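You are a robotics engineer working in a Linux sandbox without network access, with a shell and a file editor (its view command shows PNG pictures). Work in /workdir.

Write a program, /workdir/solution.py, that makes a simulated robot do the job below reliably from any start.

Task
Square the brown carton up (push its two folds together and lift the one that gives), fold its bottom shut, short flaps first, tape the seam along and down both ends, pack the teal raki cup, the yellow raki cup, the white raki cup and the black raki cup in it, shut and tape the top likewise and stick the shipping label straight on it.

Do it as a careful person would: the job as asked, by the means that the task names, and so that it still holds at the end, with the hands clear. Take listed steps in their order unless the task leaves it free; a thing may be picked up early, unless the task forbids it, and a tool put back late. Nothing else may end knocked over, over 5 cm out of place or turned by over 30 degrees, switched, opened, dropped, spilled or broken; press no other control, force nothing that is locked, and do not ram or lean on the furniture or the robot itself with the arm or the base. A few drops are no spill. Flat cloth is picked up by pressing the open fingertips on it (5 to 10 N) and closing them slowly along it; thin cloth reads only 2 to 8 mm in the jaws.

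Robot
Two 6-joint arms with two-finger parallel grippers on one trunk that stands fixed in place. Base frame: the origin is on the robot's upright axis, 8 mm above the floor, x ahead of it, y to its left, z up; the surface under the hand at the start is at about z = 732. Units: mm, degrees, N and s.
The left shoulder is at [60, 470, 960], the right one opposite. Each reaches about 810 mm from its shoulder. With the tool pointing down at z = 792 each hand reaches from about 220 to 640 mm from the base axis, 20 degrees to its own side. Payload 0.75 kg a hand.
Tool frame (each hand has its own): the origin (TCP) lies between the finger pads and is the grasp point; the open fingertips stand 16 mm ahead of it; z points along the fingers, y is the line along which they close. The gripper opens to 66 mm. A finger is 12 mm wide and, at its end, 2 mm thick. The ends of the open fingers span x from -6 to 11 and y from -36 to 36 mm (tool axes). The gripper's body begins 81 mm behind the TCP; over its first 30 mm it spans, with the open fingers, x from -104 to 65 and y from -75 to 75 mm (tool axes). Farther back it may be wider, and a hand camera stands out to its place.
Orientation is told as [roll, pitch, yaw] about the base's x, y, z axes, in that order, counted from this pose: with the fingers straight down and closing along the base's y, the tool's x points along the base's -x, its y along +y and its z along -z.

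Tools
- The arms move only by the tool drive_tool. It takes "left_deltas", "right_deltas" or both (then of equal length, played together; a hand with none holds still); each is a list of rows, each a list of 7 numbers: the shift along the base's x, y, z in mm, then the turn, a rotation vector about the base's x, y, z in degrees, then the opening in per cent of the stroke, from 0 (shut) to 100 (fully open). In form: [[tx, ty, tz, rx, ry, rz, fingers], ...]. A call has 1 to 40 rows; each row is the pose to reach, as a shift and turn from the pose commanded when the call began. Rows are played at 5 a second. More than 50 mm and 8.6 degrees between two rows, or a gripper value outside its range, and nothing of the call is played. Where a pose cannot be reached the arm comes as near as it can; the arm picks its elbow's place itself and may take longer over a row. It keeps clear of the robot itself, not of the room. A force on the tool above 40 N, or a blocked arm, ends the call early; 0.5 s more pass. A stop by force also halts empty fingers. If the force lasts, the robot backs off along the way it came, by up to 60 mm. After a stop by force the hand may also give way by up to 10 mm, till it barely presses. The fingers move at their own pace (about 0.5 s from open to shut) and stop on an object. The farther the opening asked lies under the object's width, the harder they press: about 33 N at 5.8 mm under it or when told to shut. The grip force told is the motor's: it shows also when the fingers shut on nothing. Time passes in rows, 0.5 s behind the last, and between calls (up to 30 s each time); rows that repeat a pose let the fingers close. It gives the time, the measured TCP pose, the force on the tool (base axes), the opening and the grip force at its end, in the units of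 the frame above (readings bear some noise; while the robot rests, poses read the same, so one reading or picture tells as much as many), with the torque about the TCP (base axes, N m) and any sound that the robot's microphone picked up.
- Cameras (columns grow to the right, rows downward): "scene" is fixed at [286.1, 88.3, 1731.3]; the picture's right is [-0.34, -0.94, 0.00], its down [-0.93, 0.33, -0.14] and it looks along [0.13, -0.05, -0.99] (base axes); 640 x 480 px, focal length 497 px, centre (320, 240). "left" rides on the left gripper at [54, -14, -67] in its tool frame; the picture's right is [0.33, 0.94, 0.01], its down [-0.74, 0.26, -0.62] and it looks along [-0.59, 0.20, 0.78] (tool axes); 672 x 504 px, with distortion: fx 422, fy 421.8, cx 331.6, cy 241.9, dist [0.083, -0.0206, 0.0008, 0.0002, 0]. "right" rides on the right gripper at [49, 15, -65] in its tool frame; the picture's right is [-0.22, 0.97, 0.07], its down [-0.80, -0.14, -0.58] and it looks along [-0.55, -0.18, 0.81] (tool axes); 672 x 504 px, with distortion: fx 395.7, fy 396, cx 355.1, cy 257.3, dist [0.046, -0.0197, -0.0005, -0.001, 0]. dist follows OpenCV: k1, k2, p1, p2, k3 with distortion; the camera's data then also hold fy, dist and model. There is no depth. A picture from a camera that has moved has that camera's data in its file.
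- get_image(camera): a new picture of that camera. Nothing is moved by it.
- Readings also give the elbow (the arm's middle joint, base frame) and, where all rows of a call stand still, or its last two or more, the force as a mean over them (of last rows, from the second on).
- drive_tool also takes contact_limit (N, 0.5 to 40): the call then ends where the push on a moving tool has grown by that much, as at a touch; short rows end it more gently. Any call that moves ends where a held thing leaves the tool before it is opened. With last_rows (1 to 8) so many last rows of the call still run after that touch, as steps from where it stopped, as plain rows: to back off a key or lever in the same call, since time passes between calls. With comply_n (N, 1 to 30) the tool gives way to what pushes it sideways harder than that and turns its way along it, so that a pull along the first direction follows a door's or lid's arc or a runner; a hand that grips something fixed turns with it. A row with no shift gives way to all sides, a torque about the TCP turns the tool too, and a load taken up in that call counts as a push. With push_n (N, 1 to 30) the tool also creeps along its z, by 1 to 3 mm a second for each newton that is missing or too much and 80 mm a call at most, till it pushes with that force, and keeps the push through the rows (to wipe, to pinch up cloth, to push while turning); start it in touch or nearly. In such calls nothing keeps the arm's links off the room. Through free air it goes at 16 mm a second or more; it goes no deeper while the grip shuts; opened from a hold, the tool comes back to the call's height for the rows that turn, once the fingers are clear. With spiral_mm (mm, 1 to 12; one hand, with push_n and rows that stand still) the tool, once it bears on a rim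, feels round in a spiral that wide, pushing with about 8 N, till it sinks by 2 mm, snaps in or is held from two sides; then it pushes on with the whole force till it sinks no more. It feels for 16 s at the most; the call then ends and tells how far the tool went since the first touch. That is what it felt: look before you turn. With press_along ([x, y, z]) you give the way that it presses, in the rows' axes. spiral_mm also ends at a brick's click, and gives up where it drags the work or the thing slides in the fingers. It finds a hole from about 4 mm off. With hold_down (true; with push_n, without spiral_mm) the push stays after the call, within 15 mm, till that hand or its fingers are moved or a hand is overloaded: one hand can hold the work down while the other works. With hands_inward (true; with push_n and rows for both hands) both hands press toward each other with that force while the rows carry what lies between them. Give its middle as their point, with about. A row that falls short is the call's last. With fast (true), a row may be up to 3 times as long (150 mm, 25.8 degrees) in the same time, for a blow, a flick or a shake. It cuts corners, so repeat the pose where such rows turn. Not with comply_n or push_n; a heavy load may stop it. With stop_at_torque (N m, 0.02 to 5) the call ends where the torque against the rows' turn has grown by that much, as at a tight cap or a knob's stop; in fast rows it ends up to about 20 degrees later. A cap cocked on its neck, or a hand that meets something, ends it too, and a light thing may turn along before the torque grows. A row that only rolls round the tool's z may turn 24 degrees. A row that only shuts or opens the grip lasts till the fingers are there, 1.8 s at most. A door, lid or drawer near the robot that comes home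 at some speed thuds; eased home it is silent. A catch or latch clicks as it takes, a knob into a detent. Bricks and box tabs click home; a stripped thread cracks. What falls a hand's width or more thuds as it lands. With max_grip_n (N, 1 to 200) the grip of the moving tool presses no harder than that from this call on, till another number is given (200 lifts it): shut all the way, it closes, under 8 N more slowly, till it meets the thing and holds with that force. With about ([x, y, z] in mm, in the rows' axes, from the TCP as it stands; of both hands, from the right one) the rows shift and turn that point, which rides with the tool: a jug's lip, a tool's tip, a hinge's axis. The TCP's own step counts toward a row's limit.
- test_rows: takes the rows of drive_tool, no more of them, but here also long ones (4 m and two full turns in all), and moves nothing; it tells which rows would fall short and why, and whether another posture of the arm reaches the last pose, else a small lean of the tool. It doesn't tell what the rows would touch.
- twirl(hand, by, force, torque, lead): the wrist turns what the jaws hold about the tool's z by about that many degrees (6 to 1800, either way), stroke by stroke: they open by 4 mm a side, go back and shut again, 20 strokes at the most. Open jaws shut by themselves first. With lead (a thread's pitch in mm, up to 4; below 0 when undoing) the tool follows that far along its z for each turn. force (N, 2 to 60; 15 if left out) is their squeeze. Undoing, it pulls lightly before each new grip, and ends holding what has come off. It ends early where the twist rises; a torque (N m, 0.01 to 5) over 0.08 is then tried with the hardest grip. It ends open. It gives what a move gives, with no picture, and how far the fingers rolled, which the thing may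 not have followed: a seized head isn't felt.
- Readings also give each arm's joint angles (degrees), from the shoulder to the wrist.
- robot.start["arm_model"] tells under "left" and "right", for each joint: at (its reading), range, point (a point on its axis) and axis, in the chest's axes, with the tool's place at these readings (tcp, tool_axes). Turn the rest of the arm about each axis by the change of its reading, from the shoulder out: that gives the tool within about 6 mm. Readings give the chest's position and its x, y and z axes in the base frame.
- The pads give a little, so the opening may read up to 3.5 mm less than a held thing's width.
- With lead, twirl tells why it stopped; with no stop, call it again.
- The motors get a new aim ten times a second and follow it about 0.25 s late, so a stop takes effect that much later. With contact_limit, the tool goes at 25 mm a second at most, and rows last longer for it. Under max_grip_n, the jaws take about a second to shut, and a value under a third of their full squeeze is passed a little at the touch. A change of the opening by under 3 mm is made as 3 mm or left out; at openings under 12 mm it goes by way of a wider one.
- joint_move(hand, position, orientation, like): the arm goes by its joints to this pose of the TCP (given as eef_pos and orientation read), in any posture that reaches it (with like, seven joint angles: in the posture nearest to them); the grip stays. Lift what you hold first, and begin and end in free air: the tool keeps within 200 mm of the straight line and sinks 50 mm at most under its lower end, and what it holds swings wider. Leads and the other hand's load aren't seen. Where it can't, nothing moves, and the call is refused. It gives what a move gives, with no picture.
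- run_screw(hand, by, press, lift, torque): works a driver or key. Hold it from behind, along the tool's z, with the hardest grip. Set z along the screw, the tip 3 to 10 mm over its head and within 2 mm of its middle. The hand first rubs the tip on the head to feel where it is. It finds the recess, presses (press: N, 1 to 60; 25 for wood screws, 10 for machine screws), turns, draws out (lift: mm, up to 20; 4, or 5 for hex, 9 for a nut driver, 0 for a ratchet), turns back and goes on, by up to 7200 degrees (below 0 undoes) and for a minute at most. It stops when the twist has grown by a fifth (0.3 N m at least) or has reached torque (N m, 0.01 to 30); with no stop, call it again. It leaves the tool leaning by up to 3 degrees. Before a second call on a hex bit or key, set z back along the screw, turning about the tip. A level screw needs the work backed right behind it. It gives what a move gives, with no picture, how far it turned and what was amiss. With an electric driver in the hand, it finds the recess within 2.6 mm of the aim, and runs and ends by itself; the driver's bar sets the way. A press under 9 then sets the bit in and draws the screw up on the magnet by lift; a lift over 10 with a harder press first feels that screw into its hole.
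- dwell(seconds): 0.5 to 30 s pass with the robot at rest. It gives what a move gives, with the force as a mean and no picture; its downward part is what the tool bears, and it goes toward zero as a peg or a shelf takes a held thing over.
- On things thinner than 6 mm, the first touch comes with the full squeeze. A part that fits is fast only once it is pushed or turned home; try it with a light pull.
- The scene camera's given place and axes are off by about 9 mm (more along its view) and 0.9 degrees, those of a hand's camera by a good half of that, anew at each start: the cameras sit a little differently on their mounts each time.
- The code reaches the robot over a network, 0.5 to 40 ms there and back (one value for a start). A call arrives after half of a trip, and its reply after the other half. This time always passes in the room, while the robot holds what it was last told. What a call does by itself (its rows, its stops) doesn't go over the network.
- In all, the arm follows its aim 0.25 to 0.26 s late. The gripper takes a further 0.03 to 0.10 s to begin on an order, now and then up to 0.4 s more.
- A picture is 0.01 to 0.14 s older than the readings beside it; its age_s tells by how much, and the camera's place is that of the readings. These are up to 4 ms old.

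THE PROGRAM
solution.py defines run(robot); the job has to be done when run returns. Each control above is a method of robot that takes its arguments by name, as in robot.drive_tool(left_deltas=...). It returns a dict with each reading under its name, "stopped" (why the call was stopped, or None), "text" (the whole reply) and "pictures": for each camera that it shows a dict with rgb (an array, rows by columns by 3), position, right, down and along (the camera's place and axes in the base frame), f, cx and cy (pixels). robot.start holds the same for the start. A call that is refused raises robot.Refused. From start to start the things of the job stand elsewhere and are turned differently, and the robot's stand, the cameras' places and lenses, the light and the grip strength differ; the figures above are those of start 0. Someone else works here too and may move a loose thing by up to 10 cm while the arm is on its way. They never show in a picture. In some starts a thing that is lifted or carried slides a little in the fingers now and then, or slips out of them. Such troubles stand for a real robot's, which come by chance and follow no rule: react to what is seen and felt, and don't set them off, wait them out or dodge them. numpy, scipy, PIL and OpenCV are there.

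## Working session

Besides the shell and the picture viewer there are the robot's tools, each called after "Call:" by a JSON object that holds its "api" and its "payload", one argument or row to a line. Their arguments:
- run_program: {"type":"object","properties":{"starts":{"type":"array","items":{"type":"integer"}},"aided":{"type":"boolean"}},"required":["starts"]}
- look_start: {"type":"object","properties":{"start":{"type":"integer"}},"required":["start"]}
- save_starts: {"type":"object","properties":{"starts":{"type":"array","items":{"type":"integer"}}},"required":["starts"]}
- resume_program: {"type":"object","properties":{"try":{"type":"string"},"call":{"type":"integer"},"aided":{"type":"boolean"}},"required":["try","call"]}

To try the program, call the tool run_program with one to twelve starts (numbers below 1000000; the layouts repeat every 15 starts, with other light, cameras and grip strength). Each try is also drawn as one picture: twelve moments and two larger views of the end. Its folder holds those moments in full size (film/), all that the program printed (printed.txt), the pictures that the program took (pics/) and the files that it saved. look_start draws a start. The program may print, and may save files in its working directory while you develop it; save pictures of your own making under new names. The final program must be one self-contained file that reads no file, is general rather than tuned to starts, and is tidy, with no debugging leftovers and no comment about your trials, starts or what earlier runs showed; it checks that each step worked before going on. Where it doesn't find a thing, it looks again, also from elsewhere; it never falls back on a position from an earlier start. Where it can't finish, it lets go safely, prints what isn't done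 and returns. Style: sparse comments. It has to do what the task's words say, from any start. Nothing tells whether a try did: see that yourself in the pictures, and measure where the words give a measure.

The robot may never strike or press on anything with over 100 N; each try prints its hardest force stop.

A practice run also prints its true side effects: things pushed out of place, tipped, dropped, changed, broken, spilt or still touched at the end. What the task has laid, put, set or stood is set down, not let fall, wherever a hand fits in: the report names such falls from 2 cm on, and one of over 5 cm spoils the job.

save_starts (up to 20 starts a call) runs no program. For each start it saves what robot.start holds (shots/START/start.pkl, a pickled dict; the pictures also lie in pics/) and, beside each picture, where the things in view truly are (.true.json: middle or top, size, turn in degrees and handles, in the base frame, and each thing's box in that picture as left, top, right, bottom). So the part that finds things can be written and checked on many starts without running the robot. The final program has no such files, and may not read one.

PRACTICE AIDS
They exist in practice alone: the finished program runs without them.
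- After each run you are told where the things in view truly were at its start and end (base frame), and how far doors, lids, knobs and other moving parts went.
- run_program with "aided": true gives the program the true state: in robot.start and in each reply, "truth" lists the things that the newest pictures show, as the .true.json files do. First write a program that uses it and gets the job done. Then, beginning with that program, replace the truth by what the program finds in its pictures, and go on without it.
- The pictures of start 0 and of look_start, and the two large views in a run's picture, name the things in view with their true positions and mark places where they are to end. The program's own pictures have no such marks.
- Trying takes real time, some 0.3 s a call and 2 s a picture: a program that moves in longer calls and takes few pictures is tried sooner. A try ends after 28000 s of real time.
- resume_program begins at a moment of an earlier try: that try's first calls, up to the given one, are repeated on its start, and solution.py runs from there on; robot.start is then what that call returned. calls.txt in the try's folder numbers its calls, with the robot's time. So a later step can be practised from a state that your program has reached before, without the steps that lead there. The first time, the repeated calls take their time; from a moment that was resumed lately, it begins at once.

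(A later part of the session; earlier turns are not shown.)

Call:
{"api": "resume_program", "payload": {
  "try": "074_start1",
  "call": 239,
  "aided": true
}}

```text
start 1: the program ran to its end; ended at 536 s after 7 calls; force stops 0; side effects: pk carton left bottom is still touched; pk carton back bottom is still touched; pk carton right bottom is still touched; pk carton front bottom is still touched; picture: runs/075_start1/film.png
truly, at the start (base frame, mm): teal raki cup middle [432.0, -163.0, 759.0], turned 63.0 degrees; brown carton inside top [460.0, 289.0, 808.0], turned -108.0 degrees; yellow raki cup middle [378.0, 8.0, 759.0], turned -8.0 degrees; white raki cup middle [311.0, -171.0, 759.0], turned 150.0 degrees; black raki cup middle [465.0, -69.0, 759.0], turned 8.0 degrees; shipping label middle [581.0, -146.0, 809.0], turned -113.0 degrees; label feeder middle [605.0, -157.0, 772.0], turned -113.0 degrees; brown carton back bottom flap middle [378.0, 168.0, 745.0], turned to 0.0 degrees (shut 90.0, open 0.0); brown carton right bottom flap middle [374.0, 143.0, 738.0], turned to -0.0 degrees (shut 90.0, open 0.0); brown carton right wall middle [448.0, 119.0, 738.0], turned to 2.0 degrees (shut 90.0, open 0.0); brown carton right top flap middle [522.0, 96.0, 738.0], turned to -0.0 degrees (shut 90.0, open 0.0); brown carton back wall middle [456.0, 143.0, 745.0], turned to 178.0 degrees (shut 90.0, open 0.0); brown carton back top flap middle [533.0, 119.0, 745.0], turned to 0.0 degrees (shut 90.0, open 0.0); brown carton front bottom flap middle [421.0, 301.0, 736.0], turned to 0.0 degrees (shut 90.0, open 0.0); brown carton left bottom flap middle [432.0, 324.0, 742.0], turned to 0.0 degrees (shut 90.0, open 0.0); brown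 carton left wall middle [506.0, 301.0, 742.0], turned to 2.0 degrees (shut 90.0, open 0.0)
truly, at the end (base frame, mm): brown carton middle [313.0, 86.0, 851.0], turned -70.0 degrees; teal raki cup middle [432.0, -163.0, 759.0], turned 63.0 degrees; brown carton inside top [380.0, 110.0, 890.0], turned -70.0 degrees; yellow raki cup middle [376.0, -241.0, 759.0], turned -29.0 degrees; white raki cup middle [311.0, -171.0, 759.0], turned 150.0 degrees; black raki cup middle [478.0, -247.0, 759.0], turned -6.0 degrees; shipping label middle [581.0, -146.0, 809.0], turned -113.0 degrees; brown carton right bottom flap middle [415.0, -19.0, 927.0], turned to 14.0 degrees (shut 90.0, open 0.0); brown carton left bottom flap middle [348.0, 149.0, 927.0], turned to 11.5 degrees (shut 90.0, open 0.0); brown carton back bottom flap middle [455.0, 44.0, 931.0], turned to -10.6 degrees (shut 90.0, open 0.0); brown carton front bottom flap middle [310.0, 85.0, 932.0], turned to -5.2 degrees (shut 90.0, open 0.0); brown carton right wall middle [412.0, -27.0, 851.0], turned to 51.7 degrees (shut 90.0, open 0.0); brown carton left wall middle [350.0, 155.0, 851.0], turned to 51.7 degrees (shut 90.0, open 0.0); brown carton back wall middle [449.0, 42.0, 851.0], turned to 128.3 degrees (shut 90.0, open 0.0); brown carton right top flap middle [412.0, -27.0, 773.0], turned to -0.1 degrees (shut 90.0, open 0.0); brown carton left top flap middle [350.0, 155.0, 773.0], turned to -0.0 degrees (shut 90.0, open 0.0)
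truly, parts that move: brown carton back bottom flap turns from 90 (shut) to 0 (open) degrees: 0 at the start, -10.6 to 1.3 on the way, -10.6 at the end; brown carton right bottom flap turns from 90 (shut) to 0 (open) degrees: -0 at the start, -0 to 14 on the way, 14 at the end; brown carton right wall turns from 90 (shut) to 0 (open) degrees: 2 at the start, 2 to 135 on the way, 51.7 at the end; brown carton right top flap turns from 90 (shut) to 0 (open) degrees: -0 at the start, -0.1 to -0 on the way, -0.1 at the end; brown carton back wall turns from 90 (shut) to 0 (open) degrees: 178 at the start, 45 to 178 on the way, 128.3 at the end; brown carton back top flap turns from 90 (shut) to 0 (open) degrees: 0 at the start, 0 to 0.9 on the way, 0.3 at the end; brown carton front bottom flap turns from 90 (shut) to 0 (open) degrees: 0 at the start, -5.2 to 0.8 on the way, -5.2 at the end; brown carton left bottom flap turns from 90 (shut) to 0 (open) degrees: 0 at the start, 0 to 11.5 on the way, 11.5 at the end
```

```bash
cd /workdir && cat runs/075*/out.txt | sed 's/array//g; s/  */ /g'
```

```text
#240 0 82.7 -99 [ 0.8 0. -5.4 0.5] (([-3., 54., 6.]), ([1., 0., 0.])) (([ 2., 53., 4.]), ([-1., 1., 2.]))
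#241 5 82.7 -99 [ 0.8 0. -5.4 4.5] (([-3., 55., 6.]), ([ 0., -1., -0.])) (([ 2., 53., -1.]), ([-0., -0., 4.]))
#242 10 79.0 -96 [ 0.8 0. -5.4 7.4] (([-4., 55., 6.]), ([-0., -1., 3.])) (([-9., 54., -4.]), ([-0., 0., 5.]))
#243 15 63.1 -79 [-0.4 0. -5.4 6.2] (([-43., 54., 6.]), ([-2., -1., 2.])) (([-24., 53., -1.]), ([-1., 1., 4.]))
#244 20 59.2 -73 [-0.8 0. -6.1 5.9] (([-45., 53., 6.]), ([-2., 1., 2.])) (([-37., 52., -3.]), ([-2., 1., 5.]))
#245 25 56.0 -72 [-2.9 0. -8.4 9. ] (([-46., 50., 8.]), ([-1., -0., 4.])) (([-39., 51., -4.]), ([-0., 0., 6.]))
#246 30 51.7 -71 [ -5.2 0. -10.6 11.5] (([-48., 48., 10.]), ([ 0., -0., 5.])) (([-40., 48., -5.]), ([1., 1., 7.]))
```

View /workdir/view/a.png

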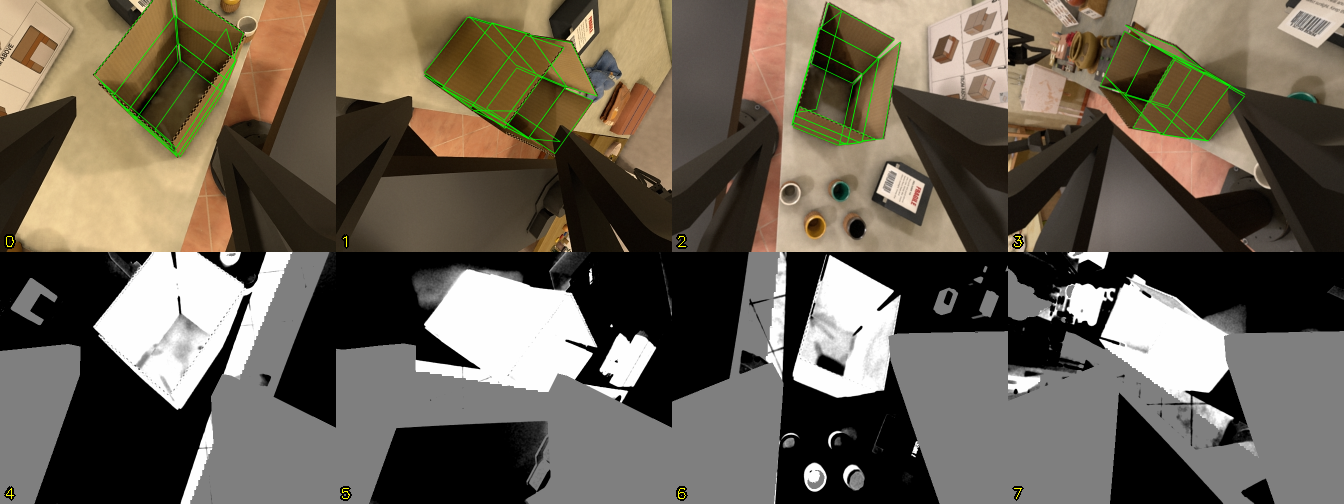

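```bash
cd /workdir && ls && wc -l src/*
```

```text
dev
exp
old
pics
runs
shots
solution.py
src
start0
view
  146 src/10_geometry.py
  146 src/20_arm.py
  215 src/25_motion.py
   55 src/30_camera.py
   88 src/35_calibration.py
   54 src/40_carton.py
   97 src/45_vision.py
  149 src/50_things.py
   94 src/60_holds.py
  144 src/70_bench.py
  411 src/80_job.py
 1599 total
```

```bash
cd /workdir && cat src/80_job.py
```

```text
# ----------------------------------------------------------------- the job

# Where on the table both arms can do each kind of work: x, y, heading.
FOLDING, TAPING, PACKING = (385, 70, -100), (400, 70, -135), (350, -5, -105)
FLAT_EDGE = rectangle(-95, -117, 235, 117, 6)[::4]
ON_CARTON = ("carton", "table", "arm")


def raising(lying, spot, slant):
    """The poses of a hand that comes to the lying carton's flap (three), bends it up and stands the carton on the spot."""
    start, angles = place(*origin(lying.pose)[:2], spot[2, 3], heading(lying.pose)), np.linspace(90, 0, 7)
    way = tipping(start, spot, angles, lying.foot, np.interp(angles, [0, 20, 45, 80], [20, 25, 15, 0]))
    way = lip_pinch(lying.but(pose=way), slant, np.minimum(55 - angles, 0))
    return np.r_[shift(0, 0, vec(25, -10, 0)) @ lip_pinch(lying, slant, 0, 35, vec(60, 45, 0)),
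                 way, shift(0, 0, -16) @ way[-1:]]


def sliding(carton, goal, slant):
    """Likewise, of one that slides the standing carton to the goal."""
    way = lip_pinch(carton.but(pose=between(carton.pose, goal, 6)), slant, carton.folds[BACK])
    return np.r_[lip_pinch(carton, slant, carton.folds[BACK], 0, vec(70, 45, 0)), way]


class Job(Bench):
    def station(self, spot):
        return place(spot[0], spot[1], self.table, spot[2])

    def flat_at(self, spots):
        return place(spots[..., 0], spots[..., 1], self.table, spots[..., 2])

    def flat_spot(self):
        return np.r_[origin(self.carton.base)[:2], wrap(heading(self.carton.base) + 110) - 110]

    def slid(self, base, shear):
        """While it opens, the carton is pushed on to where the right hand can reach over it."""
        excess = np.clip(norm((origin(base) - self.right.shoulder)[:2]) - 680, 0, 150)
        return base @ shift(np.interp(shear, [26, 72], [0, excess]), 0, 0)

    def squaring(self, base):
        """The outermost poses of the left and of the right hand while they open the carton."""
        half, end = self.slid(base, 42), self.slid(base, 90)
        return ([left_fold(base, 12, 70), left_fold(base, 12), left_fold(end), left_fold(end, 20, 25)],
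                [right_fold(base, FLAT, gap=15, up=70), right_fold(base, FLAT, gap=15), right_fold(half, 42, 30),
                 right_fold(end, 90, 35, 10), right_fold(end, 145, 42, 10)])

    def squaring_spot(self):
        """The nearest spot for the flat carton where it can be opened and stood up."""
        here = self.flat_spot()
        spots = grid(np.arange(380, 481, 15), np.arange(100, 341, 20), np.arange(-130, -87, 7)).reshape(-1, 3)
        rated = []
        for spot in np.vstack([here, spots]):
            base, loose = self.flat_at(spot), ON_CARTON + CUPS + ("gun",)
            ease = gap_to(self.obstacles(loose), at(base, FLAT_EDGE)).min() - 10
            works = list(zip(self.arms, self.squaring(base), (0, STROKE)))
            works += [(self.left, raising(Carton.lying(self.slid(base, 90), 90), self.station(FOLDING), 35), 30)]
            for arm, poses, opening in works:
                if ease > 0:
                    ease = min(ease, self.rate(arm, poses, opening, loose)[0])
            cramped = gap_to(self.room["gun"], at(base, rectangle(-260, -65, -95, 65, 30))).min() < 0
            effort = norm((spot - here) * [1, 1, 2])
            rated.append((min(ease, 10) - 3 * cramped - 3 * (effort > 0) - effort / 100, spot))
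        self.robot.log('squaring', here, rated[0][0], max(rated, key=lambda r: r[0]))  # DEV
        return max(rated, key=lambda r: r[0])[1]

    def flat_way(self, goal, ignore):
        """Spots by which the flat carton gets to the goal."""
        here = self.flat_spot()
        detours = here + (goal - here) * self.random.uniform(0, 1, (400, 3)) + self.random.normal(0, [45, 45, 0], (400, 3))
        boxes = self.obstacles(ON_CARTON + ignore)
        for wanted in (25, 15, 5):
            nodes = route(here, goal, detours, vec(1, 1, 2.5),
                          lambda spots: gap_to(boxes, at(self.flat_at(spots), FLAT_EDGE)).min(-1), wanted)
            if nodes is not None:
                return np.vstack([here] + [np.linspace(a, b, int(norm((b - a) * [1, 1, 2.5]) / 15) + 2)[1:]
                                           for a, b in zip(nodes, nodes[1:])])
        raise Failed("the flat carton is hemmed in")

    def make_room(self):
        goal = self.squaring_spot()
        way = self.flat_at(self.flat_way(goal, CUPS + ("gun",)))
        busy = [box(base, [-105, -127, 0], [245, 127, 100]) for base in way]
        busy += [box(way[-1], [-250, -60, 0], [340, 60, 100]), box(self.station(PACKING), [-115, -95, 0], [115, 95, 100])]
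        busy += [box(self.station(spot), [-190, -110, 0], [130, 130, 100]) for spot in (FOLDING, TAPING)]
        for name in sorted(CUPS, key=lambda name: self.things[name][1, 3]):
            if gap_to(busy, origin(self.things[name])) < CUP_RADIUS or not self.packable(self.things[name], CUPS):
                self.park_cup(name, busy)
        if (gap_to(busy, at(self.things["gun"], GUN_SHAPE[:, :3])) < GUN_SHAPE[:, 3]).any():
            self.park_gun(busy)
        self.drag(goal)

    # The cups

    def packable(self, foot, ignore):
        holds = foot @ turn(2, np.arange(0, 360, 60))[:, None] @ shift(0, 0, vec(0, 90)) @ cup_pinch(1, 15)
        return any(self.rate(arm, poses, 30, ON_CARTON + ignore, (0,))[0] > 12 for poses in holds for arm in self.arms)

    def park_cup(self, name, busy):
        foot = origin(self.things[name])
        arm = min(self.arms, key=lambda arm: norm(foot - arm.shoulder) + 150 * (arm is self.left))
        spots = level(self.table, (430, 80), (170, 540), 20).reshape(-1, 3)
        spots = spots[norm((spots - arm.shoulder)[:, :2]) < 600]
        worth = self.spare(spots + 25 * Z, busy, (name,)).clip(None, 60) - 0.08 * norm(spots - foot)
        spots = itertools.islice((s for s in spots[np.argsort(-worth)] if self.packable(shift(s), (name,))), 2)
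        ways = [place(*spot, yaw) @ shift(0, 0, vec(40, 12, 1)) for spot in spots for yaw in range(0, 360, 30)]
        self.shift_cup(name, [(arm, 1, tilt, ways) for tilt in (15, 25, 35)])

    def shift_cup(self, name, plans):
        """Carries a cup by the easiest of the plans (arm, side, tilt, ways down to its new place)."""
        def holds(grip):
            return {yaw: turn(2, yaw) @ shift(0, 0, vec(60, 0)) @ grip for yaw in range(0, 360, 20)}

        def ease(plan):
            arm, side, tilt, ways = plan
            grip = cup_pinch(side, tilt)
            picks = [self.things[name] @ poses for poses in holds(grip).values()]
            return min(8, *(max(self.rate(arm, poses, 30, (name, "arm"), (0,))[0] for poses in choices)
                            for choices in (picks, [way @ grip for way in ways])))

        arm, side, tilt, ways = max(plans, key=ease)
        grip = cup_pinch(side, tilt)
        yaw = self.approach(name, arm, holds(grip), 30)
        pinch = self.things[name] @ turn(2, yaw) @ grip
        self.move(arm.to([shift(0, 0, 30) @ pinch, pinch]), step=6)
        self.grip([arm], 0, max_grip_n=15)
        self.robot.log('cup', name, arm.name, tilt, yaw, arm.width)  # DEV
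        if arm.width < 2.5:
            raise Failed(f"the {name} cup was missed")
        arm.held_shape = np.array([[*at(inv(grip), [0, 0, z]), 25] for z in (17, 33)])
        del self.room[name]
        self.move(arm.to(shift(0, 0, 40) @ pinch), step=8)
        way = ways[self.reach(arm, {k: way @ grip for k, way in enumerate(ways)}, 0, ("table",), (0,), 4)]
        self.move(arm.to(way[1:-1] @ grip), step=10)
        self.move(arm.to(way[-1] @ grip), step=3)
        self.grip([arm], 22)
        arm.held_shape = np.zeros((0, 4))
        self.put(name, shift(origin(way[-1])))
        self.move(arm.to(shift(0, 0, 20) @ way[-2::-1] @ grip), step=10)

    # The tape gun

    def park_gun(self, busy):
        spots = grid(np.arange(280, 461, 20), np.arange(300, 641, 20), [self.table + GUN_LIES], np.arange(-30, 61, 10))
        poses = place(*spots.reshape(-1, 4).T)
        spare = (self.spare(at(poses, GUN_SHAPE[3:, :3]), busy, ("gun",)) - GUN_SHAPE[3:, 3]).min(1)
        spare = np.minimum(spare, gap_to(busy, at(poses, [-50, 0, 0])) - 18)
        worth = spare.clip(None, 20) - 0.05 * np.array([distance(pose, self.things["gun"]) for pose in poses])
        for pose in poses[np.argsort(-worth)]:
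            if self.rate(self.left, pose @ GUN_HOLDS[57], 50, ("gun", "arm"), (0,))[0] > 8:
                self.take_gun()
                return self.lay_gun(pose)
        raise Failed("there is no room for the tape gun")

    def take_gun(self):
        arm = self.left
        pitch = self.approach("gun", arm, GUN_HOLDS, 50)
        grip = self.things["gun"] @ GUN_HOLDS[pitch][1]
        self.move(arm.to([shift(0, 0, 45) @ grip, grip]), step=8)
        self.grip([arm], 0, max_grip_n=200)
        self.robot.log('gun', pitch, arm.width)  # DEV
        if not 17 < arm.width < 26:
            raise Failed("the tape gun was missed")
        del self.room["gun"]
        arm.load = (4, vec(40, -15, 55))
        arm.held_shape = np.c_[at(inv(GUN_DROOPED), GUN_SHAPE[:, :3]), GUN_SHAPE[:, 3]]
        self.move(arm.to(shift(0, 0, 2 * pitch + 10) @ grip), step=6)

    def lay_gun(self, pose):
        arm = self.left
        ways = {pitch: shift(0, 0, vec(2 * (pitch - 49), 1)) @ pose @ hold for pitch, hold in GUN_HOLDS.items()}
        way = ways[self.reach(arm, ways, 0, ("table", "carton", "leaflet"), (0,), 4)]
        self.move(arm.to(way[1]), step=4)
        arm.load, arm.held_shape = None, np.zeros((0, 4))
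        self.grip([arm], 50)
        self.put("gun", pose)
        self.move(arm.to(way[0]), step=10)

    # The carton

    def drag(self, goal):
        """Slides the flat carton to the goal under two fingertips."""
        dots = grid([-60, 0, 70, 140, 200], [-80, 0, 80], [9]).reshape(-1, 3)
        apart, lopsided = norm(dots[:, None] - dots), norm((dots[:, None] + dots) / 2 - dots.mean(0))
        for _ in range(8):
            if norm((self.flat_spot() - goal) * [1, 1, 2.5]) < 15:
                return
            way = self.flat_at(self.flat_way(goal, ()))
            poses = {arm: dab(arm, np.swapaxes(at(way, dots), 0, 1)) for arm in self.arms}
            free, shapes = (apart > 150)[..., None], []
            for arm, axis in zip(self.arms, (1, 0)):
                q = np.expand_dims(arm.ik(poses[arm], 1), axis)
                free = free & (arm.margin(q) > 4) & (self.clearance(arm, q, 0, ON_CARTON) > 8)
                shapes.append(arm.shape(q, 0))
            count = np.cumprod(free & (shape_gap(*shapes) > 20), 2).sum(2)
            pair = np.unravel_index((count + apart / 200 - lopsided / 40).argmax(), count.shape)
            self.robot.log('drag', self.flat_spot(), goal, dots[list(pair)].ravel(), count[pair], len(way))  # DEV
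            if count[pair] < 2:
                break
            slides = {arm: poses[arm][k, :count[pair]] for arm, k in zip(self.arms, pair)}
            for arm, slide in slides.items():
                self.reach(arm, np.r_[shift(0, 0, 45) @ slide[:1], slide], 0, ON_CARTON)
            self.move(*[arm.to(shift(0, 0, 12) @ slide[0]) for arm, slide in slides.items()], step=10)
            self.move(*[arm.to(slide[0], push=-5 * Z) for arm, slide in slides.items()], step=3)
            self.move(*[arm.to(slide[1:], push=2 * unit(np.diff(at(slide, TIP), axis=0)) - 5 * Z)
                        for arm, slide in slides.items()], step=8)
            rep(self, 'dragged')  # DEV
            self.move(*[arm.to([arm.target, shift(0, 0, 45) @ arm.target]) for arm in self.arms], step=10)
            self.put_carton(Carton.lying(way[count[pair] - 1], FLAT))
            self.see_carton([self.carton])
        raise Failed("the flat carton does not go where it can be opened")

    def fingertips(self):
        """Where each hand's lower fingertip is."""
        return [min(at(arm.pose, TIP + np.outer([-1, 1], Y) * arm.width / 2), key=lambda tip: tip[2])
                for arm in self.arms]

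    def squeeze(self, base, shear, force, up):
        """Pushes the folds together, the right one as high as it is at that shear. Tells how far apart they are."""
        push = force * along(base, [cos(0.42 * shear), 0, sin(0.42 * shear)])
        base = self.slid(base, shear)
        self.move(self.left.to(left_fold(base), push=push * [1, 1, 0] - 2 * Z * (shear < 30)),
                  self.right.to(right_fold(base, shear, np.interp(shear, [26, 56], [20, 35]), up=up), push=-push), step=3)
        return norm(np.subtract(*self.fingertips()))

    def crack(self, base, height):
        """Opens the flat carton a little. Returns the right hand's offset in height, or None if it does not give.

        It gives only to fingertips right on the lines of its folds, so their heights are taken from the table.
        """
        left, right = self.arms
        self.move(left.to(left_fold(base, 18, 15)), right.to(right_fold(base, 0, up=12)), step=8)
        self.move(left.to(left_fold(base, 18, -2), push=-2 * Z), right.to(right_fold(base, 0, up=-7), push=-2 * Z), step=2)
        wanted = self.fingertips()[1][2] + height
        up, miss = wanted - base[2, 3] - 12, 0
        for _ in range(6):
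            up += 0.85 * miss
            self.move(right.to(right_fold(base, FLAT, up=up)), step=2)
            miss = wanted - self.fingertips()[1][2]
            if miss < 0.4:
                break
        self.move(left.to(left_fold(base, up=-1), push=3 * base[:3, 0] - 2 * Z), step=2)
        flat = self.squeeze(base, FLAT, 5, up)
        if abs(flat - LENGTH - WIDTH) > 7:
            raise Failed("the fingertips missed the carton's folds")
        hardest = min(13, left.strength(base[:3, 0]), right.strength(base[:3, 0]))
        for shear, force in ((7, 8), (11, hardest - 1), (15, hardest), (20, 9), (26, 8)):
            span = self.squeeze(base, shear, force, up)
        self.robot.log('crack', np.r_[wanted - base[2, 3], miss, hardest, flat, flat - span], self.robot.box()[1])  # DEV
        if span < flat - 3.5:
            return up
        self.squeeze(base, 10, 6, up)
        for force in (4, 0):
            self.squeeze(base @ shift(-9, 0, 0), 4, force, up)
        self.move(left.to(left_fold(base, 18, 2)), right.to(right_fold(base, 4, up=up)), step=3)
        return None

    def square(self):
        def plan(carton):
            for arm, poses, opening in zip(self.arms, self.squaring(carton.base), (0, STROKE)):
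                self.reach(arm, poses, opening, ON_CARTON)

        left, right = self.arms
        self.close_in(plan, self.arms)
        base = self.carton.base @ shift(9, 0, 0)
        for height in (7.9, 8.7, 7.1, 7.9):
            high = self.crack(base, height)
            if high is not None:
                break
        else:
            raise Failed("the flat carton does not give")
        for shear, force in ((32, 7), (42, 5.5), (56, 4), (72, 3.5)):
            self.squeeze(base, shear, force, high)
            self.robot.log(shear, self.robot.box()[1], fmt(self.robot.box()[0]))  # DEV
        base = self.slid(base, 90)
        for shear in (80, 88, 95):
            self.move(left.to(left_fold(base, up=shear - 73), push=2 * base[:3, 0]),
                      right.to(right_fold(base, shear, 35, 10, up=high), push=along(base, [-3, 0, -6])), step=5)
        self.move(left.to([left_fold(base, 25, 25), left_fold(base, 170, 170)]), step=12)
        arc = [right_fold(base, shear, 42, 10, up=high) for shear in np.linspace(95, 141, 6)]
        for _ in range(5):
            self.move(right.to(arc[1:], push=along(base, [-1, 0, -6])), step=7)
            self.robot.log('far', self.robot.box()[1], right.force)  # DEV
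            self.move(right.to(arc[-2::-1], push=-4 * Z), step=7)
        self.move(right.to([right_fold(base, shear, 38, 10, up=high + up) for shear, up in ((90, 2), (84, 2), (82, 40))]), step=4)
        self.put_carton(Carton.lying(base, 89))
        self.see_carton([self.carton], shear=8)

    def lead(self, ways):
        """Takes the carton by its open back flap along the easiest of ways(carton): three poses to get hold, then on."""
        def plan(carton):
            options = ways(carton)
            return options[self.reach(arm, options, 30, ("carton", "arm"))]

        arm = self.left
        self.rest(self.right)
        way = self.close_in(plan, [arm])
        self.move(arm.to(way[1:3]), step=7)
        self.grip([arm], 0, max_grip_n=200)
        self.move(arm.to(way[3:-1]), step=7)
        rep(self, 'led', arm)  # DEV
        self.move(arm.to(way[-1]), step=3)
        rep(self, 'down', arm)  # DEV
        self.grip([arm], 24)
        self.move(arm.to(way[-1] @ shift(0, 0, -60)), step=10)

    def standing(self, spot):
        return self.carton.but(pose=self.station(spot) @ shift(0, 0, self.carton.foot))

    def stand_up(self, spot):
        self.lead(lambda carton: {slant: raising(carton, self.station(spot), slant) for slant in (30, 40, 15, 0)})
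        self.put_carton(self.standing(spot))
        self.see_carton([self.carton], shear=4, folds=4)

    def slide(self, spot):
        self.lead(lambda carton: {slant: sliding(carton, self.standing(spot).pose, slant) for slant in (30, 15, 45)})
        self.put_carton(self.standing(spot))
        self.see_carton([self.carton], shear=4, folds=4)

    def crease_short_flaps(self):
        def plan(carton):
            for arm, side in hands:
                poses = [short_push(carton, side, 0, 100, gap=30), short_push(carton, side, 0, gap=15)]
                self.reach(arm, poses + [short_push(carton, side, fold) for fold in (30, 70, 102)], 60, ("carton", "arm"))

        def bend(folds, force=0, gap=0):
            shapes = [(carton.but(shear=np.interp(fold, [10, 35], [carton.shear, 90])), fold) for fold in folds]
            self.move(*[arm.to([short_push(shape, side, fold, gap=gap) for shape, fold in shapes],
                               push=[-force * min(1, fold / 40) * shape.flap(side, fold)[:3, 2] for shape, fold in shapes])
                        for arm, side in hands], step=5)
            rep(self, 'short')  # DEV

        hands = list(zip(self.arms, (LEFT, RIGHT)))
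        self.close_in(plan, self.arms, shear=3, folds=3)
        carton = self.carton
        bend([0], gap=15)
        for folds in ([0, 15, 30, 45, 60, 75, 90, 102], [80, 102]):
            bend(folds, 3)
            bend([80, 55])
        bend([50], gap=15)
        self.put_carton(carton.but(shear=90, folds=np.maximum(carton.folds, [-90, 56, -90, 56])))

    def hold_short_flaps(self):
        """Ends with the left hand on both of them."""
        left, right = self.arms
        carton = self.carton
        spans = [short_span(carton, fold) for fold in (56, 70, 85, 100)]
        self.reach(left, [shift(-40 * carton.pose[:3, 0]) @ short_span(carton, 56, 30)] + spans, STROKE, ("carton", "arm"))
        self.move(right.to(short_push(carton, RIGHT, 56, 40, 60, 9)), step=10)
        self.move(right.to([short_push(carton, RIGHT, fold, 40, 60, 1) for fold in (56, 70, 85, 96)], push=-4 * Z), step=4)
        self.move(left.to(short_span(carton, 56, 8)), step=8)
        self.move(left.to(spans, push=-2 * Z), step=4)
        self.move(left.to(spans[-1], push=-10 * Z))
        self.move(right.to(shift(along(carton.pose, [60, 0, 40])) @ right.target), step=10)
        rep(self, 'span')  # DEV
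        self.put_carton(carton.but(folds=np.maximum(carton.folds, [-90, 92, -90, 92])))

    def fold_long_flaps(self):
        """Folds them over the short flaps, and by them turns the carton to where it is taped."""
        def take(arm, folds):
            side, fold = sides[arm], carton.folds[sides[arm]]
            slants[arm] = self.reach(arm, {slant: np.r_[
                long_pinch(carton, side, fold, slant, vec(70, 0)), long_pinch(carton, side, np.array(folds), slant),
                long_pinch(turning, side, 44, slant), long_pinch(turned, side, ends[arm], slant)]
                for slant in (55, 48, 42, 62, 35)}, 24, ("carton", "arm"))
            self.move(arm.to(long_pinch(carton, side, fold, slants[arm])), step=7)
            self.grip([arm], 0, max_grip_n=200)
            rep(self, f'pinch {slants[arm]}', arm)  # DEV
            if arm.width < 1.2:
                raise Failed("a long flap was missed")
            bend(arm, carton, folds)

        def leg(arm, shape, folds):
            poses = long_pinch(shape, sides[arm], np.array(folds), slants[arm])
            twist = -np.clip(6 * np.array(folds), 0, 200)[..., None] * shape.wall(sides[arm])[..., :3, 0]
            return arm.to(poses, push=np.c_[np.tile(-2 * Z, (len(poses), 1)), twist])

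        def bend(arm, shape, folds):
            self.move(leg(arm, shape, folds), step=6)
            rep(self, f'long {folds[-1]}', arm)  # DEV

        def release(arm, fold):
            self.move(arm.to(arm.target))
            self.grip([arm], 20)
            self.move(arm.to(long_pinch(turned, sides[arm], fold, slants[arm], 70)), step=10)
            rep(self, 'off', arm)  # DEV

        left, right = self.arms
        carton, turned = self.carton, self.standing(TAPING)
        turning = carton.but(pose=shift(0, 0, vec(5, 5, 5, 5, 5, 0)) @ between(carton.pose, turned.pose, 6))
        sides, slants = {left: BACK, right: FRONT}, {}
        ends = {left: vec(47, 52), right: vec(60, 75, 88)}
        take(right, [10, 20, 30, 38])
        self.move(left.to(shift(0, 0, 100) @ left.target), step=6)
        self.move(left.to(shift(along(carton.pose, [-80, 0, 40])) @ left.target))
        self.put_carton(carton.but(folds=np.maximum(carton.folds, [40, 0, -90, 0])))
        take(left, [10, 20, 32, 44])
        self.move(*[leg(arm, turning, [44] * 6) for arm in self.arms], step=7)
        rep(self, 'turned')  # DEV
        bend(right, turned, [*ends[right], 65, 42])
        release(right, 42)
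        bend(left, turned, ends[left])
        self.put_carton(turned.but(folds=(41, 90, 52, 90)))
        seam = seam_of(turned)
        self.reach(right, [press(seam, -40, 5, h, 0, 55) for h in (85, 0)], STROKE, ("carton", "arm"))
        self.move(right.to(press(seam, -40, 5, 36, 0, 55), push=-4 * Z), step=5)
        release(left, 52)
        for _ in range(2):
            self.move(right.to(press(seam, -40, 0, 0, 0, 55), push=-12 * Z), step=5)
            rep(self, 'pressed', right)  # DEV
            self.move(right.to(press(seam, -40, 0, 60, 0, 55)), step=6)
        self.put_carton(turned.but(folds=(53, 90, 53, 90)))
        self.see_carton([self.carton], shear=2, folds=6)
```

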